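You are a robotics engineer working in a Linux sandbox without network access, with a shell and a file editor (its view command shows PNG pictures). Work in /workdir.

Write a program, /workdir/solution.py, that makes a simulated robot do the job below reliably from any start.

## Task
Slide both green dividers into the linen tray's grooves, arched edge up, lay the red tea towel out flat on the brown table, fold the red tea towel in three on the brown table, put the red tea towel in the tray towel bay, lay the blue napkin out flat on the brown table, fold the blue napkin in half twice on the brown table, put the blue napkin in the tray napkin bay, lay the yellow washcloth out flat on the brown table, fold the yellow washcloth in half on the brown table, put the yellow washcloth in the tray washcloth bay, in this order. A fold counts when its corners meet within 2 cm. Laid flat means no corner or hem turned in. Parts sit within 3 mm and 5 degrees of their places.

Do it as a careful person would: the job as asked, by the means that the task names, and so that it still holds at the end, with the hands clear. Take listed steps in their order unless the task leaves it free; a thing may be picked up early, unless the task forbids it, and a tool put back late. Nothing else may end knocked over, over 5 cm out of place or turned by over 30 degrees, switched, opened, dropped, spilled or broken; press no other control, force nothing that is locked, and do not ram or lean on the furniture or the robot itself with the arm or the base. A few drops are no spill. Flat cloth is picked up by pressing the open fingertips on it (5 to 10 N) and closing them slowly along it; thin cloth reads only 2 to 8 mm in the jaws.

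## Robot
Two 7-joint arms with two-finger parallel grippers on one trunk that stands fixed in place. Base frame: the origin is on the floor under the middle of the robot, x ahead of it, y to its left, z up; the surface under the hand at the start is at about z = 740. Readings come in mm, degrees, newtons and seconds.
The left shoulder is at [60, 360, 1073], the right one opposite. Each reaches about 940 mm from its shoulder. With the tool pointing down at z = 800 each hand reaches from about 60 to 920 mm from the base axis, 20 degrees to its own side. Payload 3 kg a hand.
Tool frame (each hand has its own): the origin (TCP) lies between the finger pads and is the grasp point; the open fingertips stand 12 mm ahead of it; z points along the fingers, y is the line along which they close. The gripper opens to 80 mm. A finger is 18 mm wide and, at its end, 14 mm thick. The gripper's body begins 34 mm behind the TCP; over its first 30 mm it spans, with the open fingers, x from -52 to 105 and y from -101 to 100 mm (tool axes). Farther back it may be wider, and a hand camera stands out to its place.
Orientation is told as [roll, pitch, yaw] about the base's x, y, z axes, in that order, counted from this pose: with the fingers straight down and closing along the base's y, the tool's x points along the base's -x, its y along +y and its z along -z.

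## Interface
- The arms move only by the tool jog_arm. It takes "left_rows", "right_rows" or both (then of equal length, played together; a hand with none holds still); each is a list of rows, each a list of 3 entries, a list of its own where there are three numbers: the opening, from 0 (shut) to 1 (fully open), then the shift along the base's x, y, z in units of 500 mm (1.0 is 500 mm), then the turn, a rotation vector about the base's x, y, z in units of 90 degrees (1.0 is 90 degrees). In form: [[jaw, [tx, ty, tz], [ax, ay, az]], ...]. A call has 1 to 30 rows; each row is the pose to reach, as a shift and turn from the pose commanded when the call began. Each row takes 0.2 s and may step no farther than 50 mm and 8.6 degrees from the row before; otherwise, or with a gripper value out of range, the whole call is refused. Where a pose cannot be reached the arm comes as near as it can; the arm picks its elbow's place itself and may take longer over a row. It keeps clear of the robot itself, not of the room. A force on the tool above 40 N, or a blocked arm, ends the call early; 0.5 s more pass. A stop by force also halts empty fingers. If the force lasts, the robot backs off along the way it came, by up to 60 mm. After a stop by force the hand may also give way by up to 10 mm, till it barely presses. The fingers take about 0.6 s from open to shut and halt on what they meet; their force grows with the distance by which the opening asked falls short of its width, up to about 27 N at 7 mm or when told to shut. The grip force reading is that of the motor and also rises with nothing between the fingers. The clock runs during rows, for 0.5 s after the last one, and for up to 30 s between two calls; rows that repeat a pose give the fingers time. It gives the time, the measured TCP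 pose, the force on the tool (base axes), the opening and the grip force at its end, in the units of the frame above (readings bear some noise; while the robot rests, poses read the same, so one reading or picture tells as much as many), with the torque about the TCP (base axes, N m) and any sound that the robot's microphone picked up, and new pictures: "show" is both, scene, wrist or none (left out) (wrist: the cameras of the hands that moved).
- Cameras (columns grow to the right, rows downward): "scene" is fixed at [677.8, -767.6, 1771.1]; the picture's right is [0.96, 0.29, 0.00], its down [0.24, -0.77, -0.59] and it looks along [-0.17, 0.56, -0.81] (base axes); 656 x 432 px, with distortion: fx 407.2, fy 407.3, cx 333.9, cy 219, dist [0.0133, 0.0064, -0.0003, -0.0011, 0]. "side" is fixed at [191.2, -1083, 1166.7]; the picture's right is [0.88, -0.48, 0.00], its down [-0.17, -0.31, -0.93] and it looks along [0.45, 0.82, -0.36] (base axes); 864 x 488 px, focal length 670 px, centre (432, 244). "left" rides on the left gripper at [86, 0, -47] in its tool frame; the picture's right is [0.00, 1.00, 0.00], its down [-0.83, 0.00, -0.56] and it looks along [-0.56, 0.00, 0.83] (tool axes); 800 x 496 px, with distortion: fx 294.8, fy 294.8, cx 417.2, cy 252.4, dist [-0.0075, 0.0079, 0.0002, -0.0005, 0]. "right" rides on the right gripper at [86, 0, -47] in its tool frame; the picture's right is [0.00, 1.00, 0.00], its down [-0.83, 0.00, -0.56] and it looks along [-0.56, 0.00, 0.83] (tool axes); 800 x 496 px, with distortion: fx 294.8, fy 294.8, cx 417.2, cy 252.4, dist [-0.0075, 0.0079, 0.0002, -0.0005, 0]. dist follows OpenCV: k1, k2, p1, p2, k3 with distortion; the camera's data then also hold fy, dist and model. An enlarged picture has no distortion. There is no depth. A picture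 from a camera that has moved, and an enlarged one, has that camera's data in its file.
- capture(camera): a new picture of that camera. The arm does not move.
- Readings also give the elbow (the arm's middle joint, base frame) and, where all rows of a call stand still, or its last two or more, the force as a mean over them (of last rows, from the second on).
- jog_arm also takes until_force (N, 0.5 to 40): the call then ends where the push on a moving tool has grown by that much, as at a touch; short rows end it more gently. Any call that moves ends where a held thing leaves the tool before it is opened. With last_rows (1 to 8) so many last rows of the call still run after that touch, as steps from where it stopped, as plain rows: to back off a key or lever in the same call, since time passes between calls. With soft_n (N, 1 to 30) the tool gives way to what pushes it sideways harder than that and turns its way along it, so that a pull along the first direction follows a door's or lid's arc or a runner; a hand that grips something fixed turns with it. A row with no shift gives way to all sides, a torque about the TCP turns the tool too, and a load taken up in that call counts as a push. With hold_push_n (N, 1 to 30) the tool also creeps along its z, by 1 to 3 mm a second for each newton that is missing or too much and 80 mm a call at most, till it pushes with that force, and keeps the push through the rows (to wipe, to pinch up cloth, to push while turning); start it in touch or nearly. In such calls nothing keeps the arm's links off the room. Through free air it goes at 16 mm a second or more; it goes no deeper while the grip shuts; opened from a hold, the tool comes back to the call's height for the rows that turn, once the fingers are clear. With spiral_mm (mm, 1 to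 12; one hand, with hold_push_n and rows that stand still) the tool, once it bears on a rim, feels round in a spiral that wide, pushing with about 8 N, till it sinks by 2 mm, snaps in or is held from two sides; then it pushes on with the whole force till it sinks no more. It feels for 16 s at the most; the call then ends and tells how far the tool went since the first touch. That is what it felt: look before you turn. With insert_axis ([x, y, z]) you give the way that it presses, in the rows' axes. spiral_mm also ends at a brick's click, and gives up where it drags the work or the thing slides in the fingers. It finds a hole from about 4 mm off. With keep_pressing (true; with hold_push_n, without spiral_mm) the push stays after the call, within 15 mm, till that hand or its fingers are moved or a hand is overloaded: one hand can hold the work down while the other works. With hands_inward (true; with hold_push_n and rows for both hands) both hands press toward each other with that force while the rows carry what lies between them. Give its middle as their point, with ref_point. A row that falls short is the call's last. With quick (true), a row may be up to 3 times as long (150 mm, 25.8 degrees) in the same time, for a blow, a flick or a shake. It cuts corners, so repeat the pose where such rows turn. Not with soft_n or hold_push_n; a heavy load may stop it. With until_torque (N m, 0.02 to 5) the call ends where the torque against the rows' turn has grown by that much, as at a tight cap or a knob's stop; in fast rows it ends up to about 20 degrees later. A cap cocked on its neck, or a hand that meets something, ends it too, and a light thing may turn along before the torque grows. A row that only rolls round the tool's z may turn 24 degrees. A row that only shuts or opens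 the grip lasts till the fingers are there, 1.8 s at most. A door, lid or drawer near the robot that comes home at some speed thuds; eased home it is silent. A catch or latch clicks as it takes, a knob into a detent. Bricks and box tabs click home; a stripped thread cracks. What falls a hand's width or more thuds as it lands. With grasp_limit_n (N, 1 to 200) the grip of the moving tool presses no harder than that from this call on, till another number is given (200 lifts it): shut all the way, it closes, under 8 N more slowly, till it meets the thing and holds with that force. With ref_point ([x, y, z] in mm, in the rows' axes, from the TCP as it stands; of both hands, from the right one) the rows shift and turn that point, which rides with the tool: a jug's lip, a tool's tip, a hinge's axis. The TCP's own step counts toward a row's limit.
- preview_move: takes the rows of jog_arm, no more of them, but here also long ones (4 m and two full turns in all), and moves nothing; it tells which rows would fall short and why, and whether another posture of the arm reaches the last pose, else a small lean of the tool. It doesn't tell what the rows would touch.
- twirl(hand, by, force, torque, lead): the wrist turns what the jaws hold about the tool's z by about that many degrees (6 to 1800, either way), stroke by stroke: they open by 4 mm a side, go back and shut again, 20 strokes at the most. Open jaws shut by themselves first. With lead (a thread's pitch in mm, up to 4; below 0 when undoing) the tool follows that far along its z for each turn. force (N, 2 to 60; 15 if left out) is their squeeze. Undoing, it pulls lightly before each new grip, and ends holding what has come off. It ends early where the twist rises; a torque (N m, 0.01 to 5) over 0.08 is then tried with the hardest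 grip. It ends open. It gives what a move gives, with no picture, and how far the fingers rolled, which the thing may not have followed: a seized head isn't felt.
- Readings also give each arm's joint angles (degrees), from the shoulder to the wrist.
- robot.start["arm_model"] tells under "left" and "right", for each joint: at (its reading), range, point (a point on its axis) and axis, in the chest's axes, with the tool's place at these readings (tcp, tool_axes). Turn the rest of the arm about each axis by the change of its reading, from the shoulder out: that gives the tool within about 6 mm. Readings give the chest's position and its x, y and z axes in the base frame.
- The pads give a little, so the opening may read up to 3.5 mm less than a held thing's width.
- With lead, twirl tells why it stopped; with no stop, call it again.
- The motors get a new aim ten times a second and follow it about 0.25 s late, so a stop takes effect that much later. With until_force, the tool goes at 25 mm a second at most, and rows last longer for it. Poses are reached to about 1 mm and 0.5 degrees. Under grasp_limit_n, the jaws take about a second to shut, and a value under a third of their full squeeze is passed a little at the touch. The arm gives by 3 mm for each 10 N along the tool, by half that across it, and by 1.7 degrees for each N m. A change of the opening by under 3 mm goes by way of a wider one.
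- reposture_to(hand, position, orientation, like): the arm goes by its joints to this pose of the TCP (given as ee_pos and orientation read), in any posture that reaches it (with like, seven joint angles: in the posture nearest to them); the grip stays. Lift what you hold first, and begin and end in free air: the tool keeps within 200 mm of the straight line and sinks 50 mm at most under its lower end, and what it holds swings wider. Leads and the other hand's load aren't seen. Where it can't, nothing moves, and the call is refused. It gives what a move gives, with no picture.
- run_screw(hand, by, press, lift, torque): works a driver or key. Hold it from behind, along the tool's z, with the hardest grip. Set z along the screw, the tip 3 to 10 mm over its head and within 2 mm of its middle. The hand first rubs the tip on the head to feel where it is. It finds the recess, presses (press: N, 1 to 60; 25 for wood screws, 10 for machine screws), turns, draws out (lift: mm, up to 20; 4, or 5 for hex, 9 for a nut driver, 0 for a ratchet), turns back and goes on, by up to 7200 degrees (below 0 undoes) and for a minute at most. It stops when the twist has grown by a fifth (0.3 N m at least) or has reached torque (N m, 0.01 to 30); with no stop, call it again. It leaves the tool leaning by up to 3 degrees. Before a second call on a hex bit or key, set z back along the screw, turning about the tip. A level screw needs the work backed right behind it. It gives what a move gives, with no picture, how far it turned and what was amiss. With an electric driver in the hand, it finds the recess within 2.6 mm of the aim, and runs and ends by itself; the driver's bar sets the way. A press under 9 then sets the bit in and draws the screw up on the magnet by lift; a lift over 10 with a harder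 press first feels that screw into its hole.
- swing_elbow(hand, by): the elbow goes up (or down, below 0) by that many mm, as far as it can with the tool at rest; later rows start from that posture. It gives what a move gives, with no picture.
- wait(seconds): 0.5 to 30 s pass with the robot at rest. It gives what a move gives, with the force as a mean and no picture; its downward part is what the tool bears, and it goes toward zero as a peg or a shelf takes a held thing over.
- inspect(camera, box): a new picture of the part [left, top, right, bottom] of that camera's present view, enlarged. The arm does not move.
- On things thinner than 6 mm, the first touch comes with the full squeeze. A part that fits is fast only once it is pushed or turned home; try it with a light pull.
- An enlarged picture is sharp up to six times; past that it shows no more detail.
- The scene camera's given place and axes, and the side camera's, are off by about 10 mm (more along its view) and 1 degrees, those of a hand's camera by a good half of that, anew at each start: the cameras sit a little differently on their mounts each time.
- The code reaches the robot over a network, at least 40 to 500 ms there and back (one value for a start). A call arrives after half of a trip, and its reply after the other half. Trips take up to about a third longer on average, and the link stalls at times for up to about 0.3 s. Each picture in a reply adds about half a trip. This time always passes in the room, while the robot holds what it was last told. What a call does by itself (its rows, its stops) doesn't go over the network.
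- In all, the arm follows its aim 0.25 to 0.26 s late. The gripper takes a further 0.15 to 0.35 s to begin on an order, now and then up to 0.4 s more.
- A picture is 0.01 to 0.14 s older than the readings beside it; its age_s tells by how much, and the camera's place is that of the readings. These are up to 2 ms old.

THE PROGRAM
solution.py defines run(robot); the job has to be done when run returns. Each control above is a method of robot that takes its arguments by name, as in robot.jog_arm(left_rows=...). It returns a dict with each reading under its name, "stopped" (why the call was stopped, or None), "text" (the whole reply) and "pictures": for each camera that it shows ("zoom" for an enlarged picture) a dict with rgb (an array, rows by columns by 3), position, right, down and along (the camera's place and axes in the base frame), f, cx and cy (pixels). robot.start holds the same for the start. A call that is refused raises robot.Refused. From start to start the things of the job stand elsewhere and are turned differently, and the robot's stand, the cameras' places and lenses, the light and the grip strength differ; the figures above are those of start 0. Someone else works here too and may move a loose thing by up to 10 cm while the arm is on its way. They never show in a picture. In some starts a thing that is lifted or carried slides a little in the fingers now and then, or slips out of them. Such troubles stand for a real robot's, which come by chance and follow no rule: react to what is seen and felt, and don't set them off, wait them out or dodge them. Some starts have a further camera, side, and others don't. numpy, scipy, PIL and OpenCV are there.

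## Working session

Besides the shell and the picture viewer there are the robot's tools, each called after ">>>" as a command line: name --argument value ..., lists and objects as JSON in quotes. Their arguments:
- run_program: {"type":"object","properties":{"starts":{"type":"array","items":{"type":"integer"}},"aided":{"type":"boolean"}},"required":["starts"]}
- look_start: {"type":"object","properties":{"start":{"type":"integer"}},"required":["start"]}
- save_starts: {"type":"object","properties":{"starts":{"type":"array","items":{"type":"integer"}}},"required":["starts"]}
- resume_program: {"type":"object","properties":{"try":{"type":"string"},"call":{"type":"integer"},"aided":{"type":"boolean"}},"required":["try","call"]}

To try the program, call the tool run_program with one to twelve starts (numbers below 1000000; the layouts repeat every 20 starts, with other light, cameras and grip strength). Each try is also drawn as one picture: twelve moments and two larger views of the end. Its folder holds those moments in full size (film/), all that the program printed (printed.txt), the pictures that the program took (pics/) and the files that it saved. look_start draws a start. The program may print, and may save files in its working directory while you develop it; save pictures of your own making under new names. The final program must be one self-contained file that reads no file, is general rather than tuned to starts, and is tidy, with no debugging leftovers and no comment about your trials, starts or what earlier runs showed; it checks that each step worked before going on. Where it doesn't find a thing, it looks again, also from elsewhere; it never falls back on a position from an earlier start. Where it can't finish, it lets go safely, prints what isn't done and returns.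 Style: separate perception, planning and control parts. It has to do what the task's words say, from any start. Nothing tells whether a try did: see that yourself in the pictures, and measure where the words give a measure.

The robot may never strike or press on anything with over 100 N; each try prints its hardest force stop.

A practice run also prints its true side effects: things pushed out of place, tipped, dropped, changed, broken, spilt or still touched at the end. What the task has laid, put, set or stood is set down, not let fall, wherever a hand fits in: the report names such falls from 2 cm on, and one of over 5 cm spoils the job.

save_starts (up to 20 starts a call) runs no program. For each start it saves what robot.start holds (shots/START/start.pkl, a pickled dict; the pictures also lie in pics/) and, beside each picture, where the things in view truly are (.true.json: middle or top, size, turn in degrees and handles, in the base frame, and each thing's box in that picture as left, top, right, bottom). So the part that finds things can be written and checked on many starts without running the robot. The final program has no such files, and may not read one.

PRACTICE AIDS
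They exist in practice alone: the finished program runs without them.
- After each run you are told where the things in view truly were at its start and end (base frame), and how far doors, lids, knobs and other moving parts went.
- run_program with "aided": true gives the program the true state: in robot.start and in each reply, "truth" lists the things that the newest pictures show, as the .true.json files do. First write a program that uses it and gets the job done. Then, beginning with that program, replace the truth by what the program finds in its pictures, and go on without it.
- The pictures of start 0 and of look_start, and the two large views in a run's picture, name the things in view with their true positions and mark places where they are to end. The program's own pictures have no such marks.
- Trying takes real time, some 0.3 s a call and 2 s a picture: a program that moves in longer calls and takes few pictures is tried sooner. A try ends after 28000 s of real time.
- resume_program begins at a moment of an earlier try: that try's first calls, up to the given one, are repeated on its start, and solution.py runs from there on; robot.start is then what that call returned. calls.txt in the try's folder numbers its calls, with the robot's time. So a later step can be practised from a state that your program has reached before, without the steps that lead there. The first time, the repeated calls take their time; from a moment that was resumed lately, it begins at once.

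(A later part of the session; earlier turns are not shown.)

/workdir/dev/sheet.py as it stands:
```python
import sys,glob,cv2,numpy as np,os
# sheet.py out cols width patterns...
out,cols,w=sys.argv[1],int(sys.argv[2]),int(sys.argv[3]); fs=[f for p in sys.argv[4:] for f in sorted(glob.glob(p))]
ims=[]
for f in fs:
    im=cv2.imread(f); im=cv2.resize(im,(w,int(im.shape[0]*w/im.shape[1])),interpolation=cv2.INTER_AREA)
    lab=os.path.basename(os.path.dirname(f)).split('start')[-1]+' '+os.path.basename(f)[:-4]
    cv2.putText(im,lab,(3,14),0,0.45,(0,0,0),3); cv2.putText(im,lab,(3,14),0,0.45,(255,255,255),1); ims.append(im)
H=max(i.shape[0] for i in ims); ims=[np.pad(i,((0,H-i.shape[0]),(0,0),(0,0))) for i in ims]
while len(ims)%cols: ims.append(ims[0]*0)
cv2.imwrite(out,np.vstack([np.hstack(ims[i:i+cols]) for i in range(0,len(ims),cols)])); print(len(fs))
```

>>> run_program --starts '[0,5,4,10,11,6,17,7,9,16,15,19]' --aided true

```text
start 0: the program ran to its end; ended at 355 s after 139 calls; force stops 0; side effects: none; picture: runs/031_start0/film.png
truly, at the start (base frame, mm): tray divider middle [779.0, -143.0, 771.0], turned 1.0 degrees; tray divider middle [827.0, -142.0, 771.0], turned 1.0 degrees; red tea towel middle [449.0, 341.0, 761.0]; brown table top [655.0, -60.0, 740.0], turned 90.0 degrees; tray towel bay top [434.0, -480.0, 748.0], turned 90.0 degrees; blue napkin middle [675.0, 374.0, 756.0]; tray napkin bay top [625.0, -480.0, 748.0], turned 90.0 degrees; yellow washcloth middle [716.0, 123.0, 758.0]; tray washcloth bay top [817.0, -480.0, 748.0], turned 90.0 degrees; slotted rest middle [803.0, -142.0, 750.0], turned -89.0 degrees; linen tray middle [625.0, -480.0, 762.0], turned 0.0 degrees
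truly, at the end (base frame, mm): tray divider middle [779.0, -143.0, 771.0], turned 1.0 degrees; tray divider middle [827.0, -142.0, 771.0], turned 1.0 degrees; red tea towel middle [464.0, 466.0, 758.0]; brown table top [655.0, -60.0, 740.0], turned 90.0 degrees; tray towel bay top [434.0, -480.0, 748.0], turned 90.0 degrees; blue napkin middle [638.0, -461.0, 753.0]; tray napkin bay top [625.0, -480.0, 748.0], turned 90.0 degrees; yellow washcloth middle [717.0, 470.0, 762.0]; tray washcloth bay top [817.0, -480.0, 748.0], turned 90.0 degrees; linen tray middle [625.0, -480.0, 762.0], turned 0.0 degrees; slotted rest middle [803.0, -142.0, 750.0], turned -89.0 degrees

start 5: the program ran to its end; ended at 388 s after 152 calls; force stops 0; side effects: none; picture: runs/031_start5/film.png
truly, at the start (base frame, mm): tray divider middle [786.0, -131.0, 771.0], turned 2.0 degrees; tray divider middle [834.0, -129.0, 771.0], turned 2.0 degrees; red tea towel middle [449.0, 340.0, 761.0]; brown table top [655.0, -60.0, 740.0], turned 90.0 degrees; tray towel bay top [434.0, -480.0, 748.0], turned 90.0 degrees; blue napkin middle [675.0, 374.0, 756.0]; tray napkin bay top [625.0, -480.0, 748.0], turned 90.0 degrees; yellow washcloth middle [716.0, 122.0, 758.0]; tray washcloth bay top [817.0, -480.0, 748.0], turned 90.0 degrees; linen tray middle [625.0, -480.0, 762.0], turned 0.0 degrees; slotted rest middle [810.0, -130.0, 750.0], turned -88.0 degrees
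truly, at the end (base frame, mm): tray divider middle [786.0, -131.0, 771.0], turned 2.0 degrees; tray divider middle [834.0, -129.0, 771.0], turned 2.0 degrees; red tea towel middle [458.0, 499.0, 758.0]; brown table top [655.0, -60.0, 740.0], turned 90.0 degrees; tray towel bay top [434.0, -480.0, 748.0], turned 90.0 degrees; blue napkin middle [632.0, -471.0, 753.0]; tray napkin bay top [625.0, -480.0, 748.0], turned 90.0 degrees; yellow washcloth middle [722.0, 498.0, 762.0]; tray washcloth bay top [817.0, -480.0, 748.0], turned 90.0 degrees; linen tray middle [625.0, -480.0, 762.0], turned 0.0 degrees; slotted rest middle [810.0, -130.0, 750.0], turned -88.0 degrees

start 4: the program ran to its end; ended at 408 s after 139 calls; force stops 0; side effects: none; picture: runs/031_start4/film.png
truly, at the start (base frame, mm): tray divider middle [728.0, -74.0, 771.0], turned -1.0 degrees; tray divider middle [776.0, -75.0, 771.0], turned -1.0 degrees; red tea towel middle [399.0, 390.0, 761.0]; brown table top [605.0, -10.0, 740.0], turned 90.0 degrees; tray towel bay top [384.0, -430.0, 748.0], turned 90.0 degrees; blue napkin middle [625.0, 424.0, 756.0]; tray napkin bay top [575.0, -430.0, 748.0], turned 90.0 degrees; yellow washcloth middle [666.0, 172.0, 758.0]; tray washcloth bay top [767.0, -430.0, 748.0], turned 90.0 degrees; linen tray middle [575.0, -430.0, 762.0], turned 0.0 degrees; slotted rest middle [752.0, -75.0, 750.0], turned -91.0 degrees
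truly, at the end (base frame, mm): tray divider middle [728.0, -74.0, 771.0], turned -1.0 degrees; tray divider middle [776.0, -75.0, 771.0], turned -1.0 degrees; red tea towel middle [406.0, 546.0, 760.0]; brown table top [605.0, -10.0, 740.0], turned 90.0 degrees; tray towel bay top [384.0, -430.0, 748.0], turned 90.0 degrees; blue napkin middle [574.0, -419.0, 752.0]; tray napkin bay top [575.0, -430.0, 748.0], turned 90.0 degrees; yellow washcloth middle [667.0, 526.0, 762.0]; tray washcloth bay top [767.0, -430.0, 748.0], turned 90.0 degrees; linen tray middle [575.0, -430.0, 762.0], turned 0.0 degrees; slotted rest middle [752.0, -75.0, 750.0], turned -91.0 degrees

start 10: the program ran to its end; ended at 412 s after 158 calls; force stops 0; side effects: none; picture: runs/031_start10/film.png
truly, at the start (base frame, mm): tray divider middle [765.0, -152.0, 771.0], turned -9.0 degrees; tray divider middle [812.0, -159.0, 771.0], turned -9.0 degrees; red tea towel middle [449.0, 340.0, 761.0]; brown table top [655.0, -60.0, 740.0], turned 90.0 degrees; tray towel bay top [434.0, -480.0, 748.0], turned 90.0 degrees; blue napkin middle [675.0, 374.0, 756.0]; tray napkin bay top [625.0, -480.0, 748.0], turned 90.0 degrees; yellow washcloth middle [716.0, 122.0, 758.0]; tray washcloth bay top [817.0, -480.0, 748.0], turned 90.0 degrees; linen tray middle [625.0, -480.0, 762.0], turned 0.0 degrees; slotted rest middle [789.0, -156.0, 750.0], turned -99.0 degrees
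truly, at the end (base frame, mm): tray divider middle [765.0, -152.0, 771.0], turned -9.0 degrees; tray divider middle [812.0, -159.0, 771.0], turned -9.0 degrees; red tea towel middle [459.0, 499.0, 758.0]; brown table top [655.0, -60.0, 740.0], turned 90.0 degrees; tray towel bay top [434.0, -480.0, 748.0], turned 90.0 degrees; blue napkin middle [627.0, -470.0, 752.0]; tray napkin bay top [625.0, -480.0, 748.0], turned 90.0 degrees; yellow washcloth middle [715.0, 498.0, 760.0]; tray washcloth bay top [817.0, -480.0, 748.0], turned 90.0 degrees; linen tray middle [625.0, -480.0, 762.0], turned 0.0 degrees; slotted rest middle [789.0, -156.0, 750.0], turned -99.0 degrees

start 11: the program ran to its end; ended at 348 s after 140 calls; force stops 0; side effects: none; picture: runs/031_start11/film.png
truly, at the start (base frame, mm): tray divider middle [762.0, -142.0, 771.0], turned 16.0 degrees; tray divider middle [808.0, -129.0, 771.0], turned 16.0 degrees; red tea towel middle [449.0, 341.0, 761.0]; brown table top [655.0, -60.0, 740.0], turned 90.0 degrees; tray towel bay top [434.0, -480.0, 748.0], turned 90.0 degrees; blue napkin middle [675.0, 374.0, 756.0]; tray napkin bay top [625.0, -480.0, 748.0], turned 90.0 degrees; yellow washcloth middle [716.0, 123.0, 758.0]; tray washcloth bay top [817.0, -480.0, 748.0], turned 90.0 degrees; slotted rest middle [785.0, -136.0, 750.0], turned -74.0 degrees; linen tray middle [625.0, -480.0, 762.0], turned 0.0 degrees
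truly, at the end (base frame, mm): tray divider middle [762.0, -142.0, 771.0], turned 16.0 degrees; tray divider middle [808.0, -129.0, 771.0], turned 16.0 degrees; red tea towel middle [462.0, 507.0, 759.0]; brown table top [655.0, -60.0, 740.0], turned 90.0 degrees; tray towel bay top [434.0, -480.0, 748.0], turned 90.0 degrees; blue napkin middle [632.0, -448.0, 754.0]; tray napkin bay top [625.0, -480.0, 748.0], turned 90.0 degrees; yellow washcloth middle [715.0, 498.0, 760.0]; tray washcloth bay top [817.0, -480.0, 748.0], turned 90.0 degrees; linen tray middle [625.0, -480.0, 762.0], turned 0.0 degrees; slotted rest middle [785.0, -136.0, 750.0], turned -74.0 degrees

start 6: the program ran to its end; ended at 347 s after 140 calls; force stops 0; side effects: none; picture: runs/031_start6/film.png
truly, at the start (base frame, mm): tray divider middle [775.0, -142.0, 771.0], turned 16.0 degrees; tray divider middle [821.0, -129.0, 771.0], turned 16.0 degrees; red tea towel middle [449.0, 341.0, 761.0]; brown table top [655.0, -60.0, 740.0], turned 90.0 degrees; tray towel bay top [434.0, -480.0, 748.0], turned 90.0 degrees; blue napkin middle [675.0, 374.0, 756.0]; tray napkin bay top [625.0, -480.0, 748.0], turned 90.0 degrees; yellow washcloth middle [716.0, 123.0, 758.0]; tray washcloth bay top [817.0, -480.0, 748.0], turned 90.0 degrees; slotted rest middle [798.0, -136.0, 750.0], turned -74.0 degrees; linen tray middle [625.0, -480.0, 762.0], turned 0.0 degrees
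truly, at the end (base frame, mm): tray divider middle [775.0, -142.0, 771.0], turned 16.0 degrees; tray divider middle [821.0, -129.0, 771.0], turned 16.0 degrees; red tea towel middle [469.0, 468.0, 757.0]; brown table top [655.0, -60.0, 740.0], turned 90.0 degrees; tray towel bay top [434.0, -480.0, 748.0], turned 90.0 degrees; blue napkin middle [631.0, -467.0, 753.0]; tray napkin bay top [625.0, -480.0, 748.0], turned 90.0 degrees; yellow washcloth middle [710.0, 494.0, 761.0]; tray washcloth bay top [817.0, -480.0, 748.0], turned 90.0 degrees; linen tray middle [625.0, -480.0, 762.0], turned 0.0 degrees; slotted rest middle [798.0, -136.0, 750.0], turned -74.0 degrees

start 17: the program ran to its end; ended at 389 s after 139 calls; force stops 0; side effects: none; picture: runs/031_start17/film.png
truly, at the start (base frame, mm): tray divider middle [763.0, -152.0, 771.0], turned -6.0 degrees; tray divider middle [811.0, -157.0, 771.0], turned -6.0 degrees; red tea towel middle [449.0, 341.0, 761.0]; brown table top [655.0, -60.0, 740.0], turned 90.0 degrees; tray towel bay top [434.0, -480.0, 748.0], turned 90.0 degrees; blue napkin middle [675.0, 374.0, 756.0]; tray napkin bay top [625.0, -480.0, 748.0], turned 90.0 degrees; yellow washcloth middle [716.0, 123.0, 758.0]; tray washcloth bay top [817.0, -480.0, 748.0], turned 90.0 degrees; linen tray middle [625.0, -480.0, 762.0], turned 0.0 degrees; slotted rest middle [787.0, -154.0, 750.0], turned -96.0 degrees
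truly, at the end (base frame, mm): tray divider middle [763.0, -152.0, 771.0], turned -6.0 degrees; tray divider middle [811.0, -157.0, 771.0], turned -6.0 degrees; red tea towel middle [463.0, 497.0, 757.0]; brown table top [655.0, -60.0, 740.0], turned 90.0 degrees; tray towel bay top [434.0, -480.0, 748.0], turned 90.0 degrees; blue napkin middle [630.0, -464.0, 753.0]; tray napkin bay top [625.0, -480.0, 748.0], turned 90.0 degrees; yellow washcloth middle [725.0, 487.0, 763.0]; tray washcloth bay top [817.0, -480.0, 748.0], turned 90.0 degrees; linen tray middle [625.0, -480.0, 762.0], turned 0.0 degrees; slotted rest middle [787.0, -154.0, 750.0], turned -96.0 degrees

start 7: the program ran to its end; ended at 340 s after 137 calls; force stops 0; side effects: none; picture: runs/031_start7/film.png
truly, at the start (base frame, mm): tray divider middle [790.0, -138.0, 771.0], turned 7.0 degrees; tray divider middle [838.0, -132.0, 771.0], turned 7.0 degrees; red tea towel middle [449.0, 341.0, 761.0]; brown table top [655.0, -60.0, 740.0], turned 90.0 degrees; tray towel bay top [434.0, -480.0, 748.0], turned 90.0 degrees; blue napkin middle [675.0, 374.0, 756.0]; tray napkin bay top [625.0, -480.0, 748.0], turned 90.0 degrees; yellow washcloth middle [716.0, 123.0, 758.0]; tray washcloth bay top [817.0, -480.0, 748.0], turned 90.0 degrees; linen tray middle [625.0, -480.0, 762.0], turned 0.0 degrees; slotted rest middle [814.0, -135.0, 750.0], turned -83.0 degrees
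truly, at the end (base frame, mm): tray divider middle [790.0, -138.0, 771.0], turned 7.0 degrees; tray divider middle [838.0, -132.0, 771.0], turned 7.0 degrees; red tea towel middle [448.0, 469.0, 760.0]; brown table top [655.0, -60.0, 740.0], turned 90.0 degrees; tray towel bay top [434.0, -480.0, 748.0], turned 90.0 degrees; blue napkin middle [728.0, 518.0, 755.0]; tray napkin bay top [625.0, -480.0, 748.0], turned 90.0 degrees; yellow washcloth middle [825.0, -489.0, 755.0]; tray washcloth bay top [817.0, -480.0, 748.0], turned 90.0 degrees; slotted rest middle [814.0, -135.0, 750.0], turned -83.0 degrees; linen tray middle [625.0, -480.0, 762.0], turned 0.0 degrees

start 9: the program ran to its end; ended at 420 s after 151 calls; force stops 0; side effects: none; picture: runs/031_start9/film.png
truly, at the start (base frame, mm): tray divider middle [700.0, -126.0, 771.0], turned -20.0 degrees; tray divider middle [745.0, -143.0, 771.0], turned -20.0 degrees; red tea towel middle [449.0, 341.0, 761.0]; brown table top [655.0, -60.0, 740.0], turned 90.0 degrees; tray towel bay top [434.0, -480.0, 748.0], turned 90.0 degrees; blue napkin middle [675.0, 374.0, 756.0]; tray napkin bay top [625.0, -480.0, 748.0], turned 90.0 degrees; yellow washcloth middle [716.0, 123.0, 758.0]; tray washcloth bay top [817.0, -480.0, 748.0], turned 90.0 degrees; slotted rest middle [722.0, -135.0, 750.0], turned -110.0 degrees
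truly, at the end (base frame, mm): tray divider middle [700.0, -126.0, 771.0], turned -20.0 degrees; tray divider middle [744.0, -143.0, 771.0], turned -20.0 degrees; red tea towel middle [431.0, -483.0, 753.0]; brown table top [655.0, -60.0, 740.0], turned 90.0 degrees; tray towel bay top [434.0, -480.0, 748.0], turned 90.0 degrees; blue napkin middle [711.0, 508.0, 760.0]; tray napkin bay top [625.0, -480.0, 748.0], turned 90.0 degrees; yellow washcloth middle [458.0, 496.0, 758.0]; tray washcloth bay top [817.0, -480.0, 748.0], turned 90.0 degrees; linen tray middle [625.0, -480.0, 762.0], turned 0.0 degrees; slotted rest middle [722.0, -135.0, 750.0], turned -110.0 degrees

start 16: the program ran to its end; ended at 391 s after 139 calls; force stops 0; side effects: none; picture: runs/031_start16/film.png
truly, at the start (base frame, mm): tray divider middle [715.0, -157.0, 771.0], turned 27.0 degrees; tray divider middle [758.0, -136.0, 771.0], turned 27.0 degrees; red tea towel middle [449.0, 340.0, 761.0]; brown table top [655.0, -60.0, 740.0], turned 90.0 degrees; tray towel bay top [434.0, -480.0, 748.0], turned 90.0 degrees; blue napkin middle [675.0, 374.0, 756.0]; tray napkin bay top [625.0, -480.0, 748.0], turned 90.0 degrees; yellow washcloth middle [716.0, 122.0, 758.0]; tray washcloth bay top [817.0, -480.0, 748.0], turned 90.0 degrees; slotted rest middle [736.0, -147.0, 750.0], turned -63.0 degrees; linen tray middle [625.0, -480.0, 762.0], turned 0.0 degrees
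truly, at the end (base frame, mm): tray divider middle [715.0, -157.0, 771.0], turned 27.0 degrees; tray divider middle [758.0, -136.0, 771.0], turned 27.0 degrees; red tea towel middle [433.0, -480.0, 752.0]; brown table top [655.0, -60.0, 740.0], turned 90.0 degrees; tray towel bay top [434.0, -480.0, 748.0], turned 90.0 degrees; blue napkin middle [717.0, 518.0, 757.0]; tray napkin bay top [625.0, -480.0, 748.0], turned 90.0 degrees; yellow washcloth middle [462.0, 500.0, 762.0]; tray washcloth bay top [817.0, -480.0, 748.0], turned 90.0 degrees; linen tray middle [625.0, -480.0, 762.0], turned 0.0 degrees; slotted rest middle [736.0, -147.0, 750.0], turned -63.0 degrees

start 15: the program ran to its end; ended at 388 s after 150 calls; force stops 0; side effects: none; picture: runs/031_start15/film.png
truly, at the start (base frame, mm): tray divider middle [719.0, -132.0, 771.0], turned -6.0 degrees; tray divider middle [767.0, -137.0, 771.0], turned -6.0 degrees; red tea towel middle [449.0, 341.0, 761.0]; brown table top [655.0, -60.0, 740.0], turned 90.0 degrees; tray towel bay top [434.0, -480.0, 748.0], turned 90.0 degrees; blue napkin middle [675.0, 374.0, 756.0]; tray napkin bay top [625.0, -480.0, 748.0], turned 90.0 degrees; yellow washcloth middle [716.0, 123.0, 758.0]; tray washcloth bay top [817.0, -480.0, 748.0], turned 90.0 degrees; slotted rest middle [743.0, -135.0, 750.0], turned -96.0 degrees; linen tray middle [625.0, -480.0, 762.0], turned 0.0 degrees
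truly, at the end (base frame, mm): tray divider middle [719.0, -132.0, 771.0], turned -6.0 degrees; tray divider middle [767.0, -137.0, 771.0], turned -6.0 degrees; red tea towel middle [428.0, -480.0, 754.0]; brown table top [655.0, -60.0, 740.0], turned 90.0 degrees; tray towel bay top [434.0, -480.0, 748.0], turned 90.0 degrees; blue napkin middle [710.0, 519.0, 760.0]; tray napkin bay top [625.0, -480.0, 748.0], turned 90.0 degrees; yellow washcloth middle [505.0, 457.0, 754.0]; tray washcloth bay top [817.0, -480.0, 748.0], turned 90.0 degrees; linen tray middle [625.0, -480.0, 762.0], turned 0.0 degrees; slotted rest middle [743.0, -135.0, 750.0], turned -96.0 degrees

start 19: the program ran to its end; ended at 363 s after 140 calls; force stops 0; side effects: none; picture: runs/031_start19/film.png
truly, at the start (base frame, mm): tray divider middle [715.0, -118.0, 771.0], turned -26.0 degrees; tray divider middle [758.0, -139.0, 771.0], turned -26.0 degrees; red tea towel middle [449.0, 341.0, 761.0]; brown table top [655.0, -60.0, 740.0], turned 90.0 degrees; tray towel bay top [434.0, -480.0, 748.0], turned 90.0 degrees; blue napkin middle [675.0, 374.0, 756.0]; tray napkin bay top [625.0, -480.0, 748.0], turned 90.0 degrees; yellow washcloth middle [716.0, 123.0, 758.0]; tray washcloth bay top [817.0, -480.0, 748.0], turned 90.0 degrees; slotted rest middle [736.0, -128.0, 750.0], turned -116.0 degrees; linen tray middle [625.0, -480.0, 762.0], turned 0.0 degrees
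truly, at the end (base frame, mm): tray divider middle [715.0, -116.0, 771.0], turned -26.0 degrees; tray divider middle [758.0, -139.0, 771.0], turned -26.0 degrees; red tea towel middle [432.0, -480.0, 753.0]; brown table top [655.0, -60.0, 740.0], turned 90.0 degrees; tray towel bay top [434.0, -480.0, 748.0], turned 90.0 degrees; blue napkin middle [706.0, 512.0, 758.0]; tray napkin bay top [625.0, -480.0, 748.0], turned 90.0 degrees; yellow washcloth middle [442.0, 483.0, 758.0]; tray washcloth bay top [817.0, -480.0, 748.0], turned 90.0 degrees; linen tray middle [625.0, -480.0, 762.0], turned 0.0 degrees; slotted rest middle [736.0, -128.0, 750.0], turned -116.0 degrees
```

```bash
cd /workdir; python3 dev/ev.py 031 0 4 6 5 11 10 17 7 9 16 15 19
```

```text
0: r20 sh b39 T y40 sh b51 S b60 S b100 {FLAT 287 283 289 288 c4 b10 B301x296 t=211} gather b52 {FOLD 2 Y 144 295 146 297 c3 b4 B303x149 t=253} gather b28 {far N 193 142 141 153 c35 b26 B160x181} {top F 178 134 151 164 c36 b32 B162x182} G[3.5] {back_off open } {BAY 176 140 151 185 c28 b21 B180x185 } t=354.8
4: r20 sh b39 T y41 sh b52 S b91 S b100 {FLAT 292 286 295 278 c4 b8 B295x301 t=231} gather b53 {FOLD 2 Y 148 299 147 296 c4 b5 B302x150 t=285} gather b29 {far N 159 172 147 150 c24 b24 B178x159} {top F 160 172 149 151 c24 b25 B179x161} ![113] G[3.1] {back_off open } {BAY 156 139 144 163 c20 b20 B161x169 } t=406.9
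6: r20 sh b40 T y41 sh b42 ref S b97 S b102 {FLAT 292 291 298 284 c7 b6 B294x300 t=202} gather b54 {FOLD 2 Y 149 295 149 300 c5 b6 B306x151 t=244} gather b28 {far N 164 155 145 157 c16 b16 B160x163} {top F 163 154 146 159 c14 b14 B160x163} G[3.0] {back_off open } {BAY 167 150 139 150 c20 b22 B161x171 } t=347.0
5: r20 sh b39 T y41 ![34] sh b34 SX[1.9,0.0] b34 S b62 S b98 {FLAT 287 280 289 285 c5 b10 B302x293 t=231} gather b52 {FOLD 2 Y 146 300 144 292 c7 b6 B302x149 t=280} gather b28 {far N 171 149 140 153 c13 b10 B151x168} {top F 174 151 140 156 c13 b11 B153x171} G[2.8] {back_off open } {BAY 148 137 150 169 c22 b22 B160x163 } t=387.5
11: r20 sh b39 T y41 ![34] sh b50 S b81 S b99 {FLAT 288 282 293 285 c2 b7 B295x296 t=199} gather b53 {FOLD 2 Y 147 297 148 296 c7 b7 B303x150 t=244} gather b29 {far N 176 153 142 152 c11 b9 B160x170} {top F 179 155 142 156 c12 b10 B162x173} G[2.9] {back_off open } {BAY 161 133 177 173 c28 b26 B164x188 } t=348.3
10: r20 sh b39 T y41 sh b54 S b38 S b97 ref S b100 {FLAT 293 284 290 287 c6 b11 B297x296 t=256} gather b53 {FOLD 2 Y 148 293 148 298 c7 b8 B303x150 t=302} gather b27 {far Y 149 146 150 150 c5 b4 B152x152} {top F 149 146 148 151 c5 b4 B153x152} ![131] G[4.7] {back_off open } {BAY 144 142 144 149 c5 b5 B149x148 } t=411.9
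17: r20 sh b38 T y40 sh b55 S b55 S b100 {FLAT 286 287 291 293 c6 b6 B300x295 t=219} gather b52 {FOLD 2 Y 145 294 144 296 c4 b5 B301x147 t=265} gather b28 {far N 167 155 143 154 c12 b12 B164x164} {top F 167 156 144 155 c11 b13 B164x165} G[3.4] {back_off open } {BAY 159 139 149 171 c20 b17 B168x167 } t=388.5
7: r20 sh b39 sh y40 TX[0.0] y43 T y40 SX[6.3,0.0] y38 S y68 S y103 {FLAT 267 257 269 258 c6 b6 B264x271 t=237} gather y52 {far Y 269 128 270 131 c4 b5 B135x274} {top F 269 129 273 131 c4 b5 B135x278} G[6.7] {BAY 248 149 270 128 c7 b28 B174x280 } t=339.7
9: b38 sh r20 T y41 sh r42 S r62 T r64 S r99 S r100 {FLAT 255 408 255 409 c6 b8 B418x258 t=299} gather r34 {far Y 258 137 261 136 c2 b4 B142x265} {top F 258 140 264 136 c2 b5 B142x269} G[4.0,4.2] {back_off open } {BAY 249 124 269 137 c6 b6 B136x274 } t=419.4
16: b39 sh r20 T y41 sh r36 S r60 S r97 S r99 {FLAT 257 405 255 409 c10 b8 B414x259 t=264} gather r34 {far Y 262 132 263 140 c5 b6 B144x267} {top F 262 134 264 141 c3 b5 B145x271} G[6.7,3.3] {back_off open } {BAY 257 135 269 144 c21 b26 B146x273 } t=390.3
15: b38 sh r20 T y41 sh r42 S r62 S r96 SXNone r96 S r99 {FLAT 255 415 252 408 c10 b10 B417x258 t=270} gather r34 {far Y 262 139 254 133 c4 b7 B139x266} {top F 261 139 256 134 c2 b6 B140x269} G[10.4,11.7] {back_off open } {BAY 240 140 259 140 c7 b12 B142x270 } t=387.6
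19: b39 sh r21 T y41 sh r44 S r62 S r100 S r100 {FLAT 257 414 257 408 c7 b6 B416x261 t=250} gather r34 {far Y 262 134 262 136 c2 b6 B139x269} {top F 258 134 264 136 c1 b3 B138x269} ![111] G[4.5,3.2] {back_off open } {BAY 249 119 263 136 c5 b6 B136x266 } t=362.7
```

```bash
cd /workdir; F=""; for s in 0 4 6 5 11 10 17; do d=runs/031_start$s; F="$F $(ls $d/f*_up_r.jpg) $(ls $d/f*_down_r.jpg) $(ls $d/f*_wide_r.jpg) $(ls $d/f*_shut_r.jpg|tail -1) $(ls $d/f*drahang_r.jpg)"; done; python3 dev/sheet.py v/a.png 5 400 $F;  F=""; for s in 0 4 6 5 11 10 17; do d=runs/031_start$s; F="$F $(ls $d/t*_F.jpg)"; done; python3 dev/sheet.py v/b.png 4 460 $F
```

```text
35
7
```

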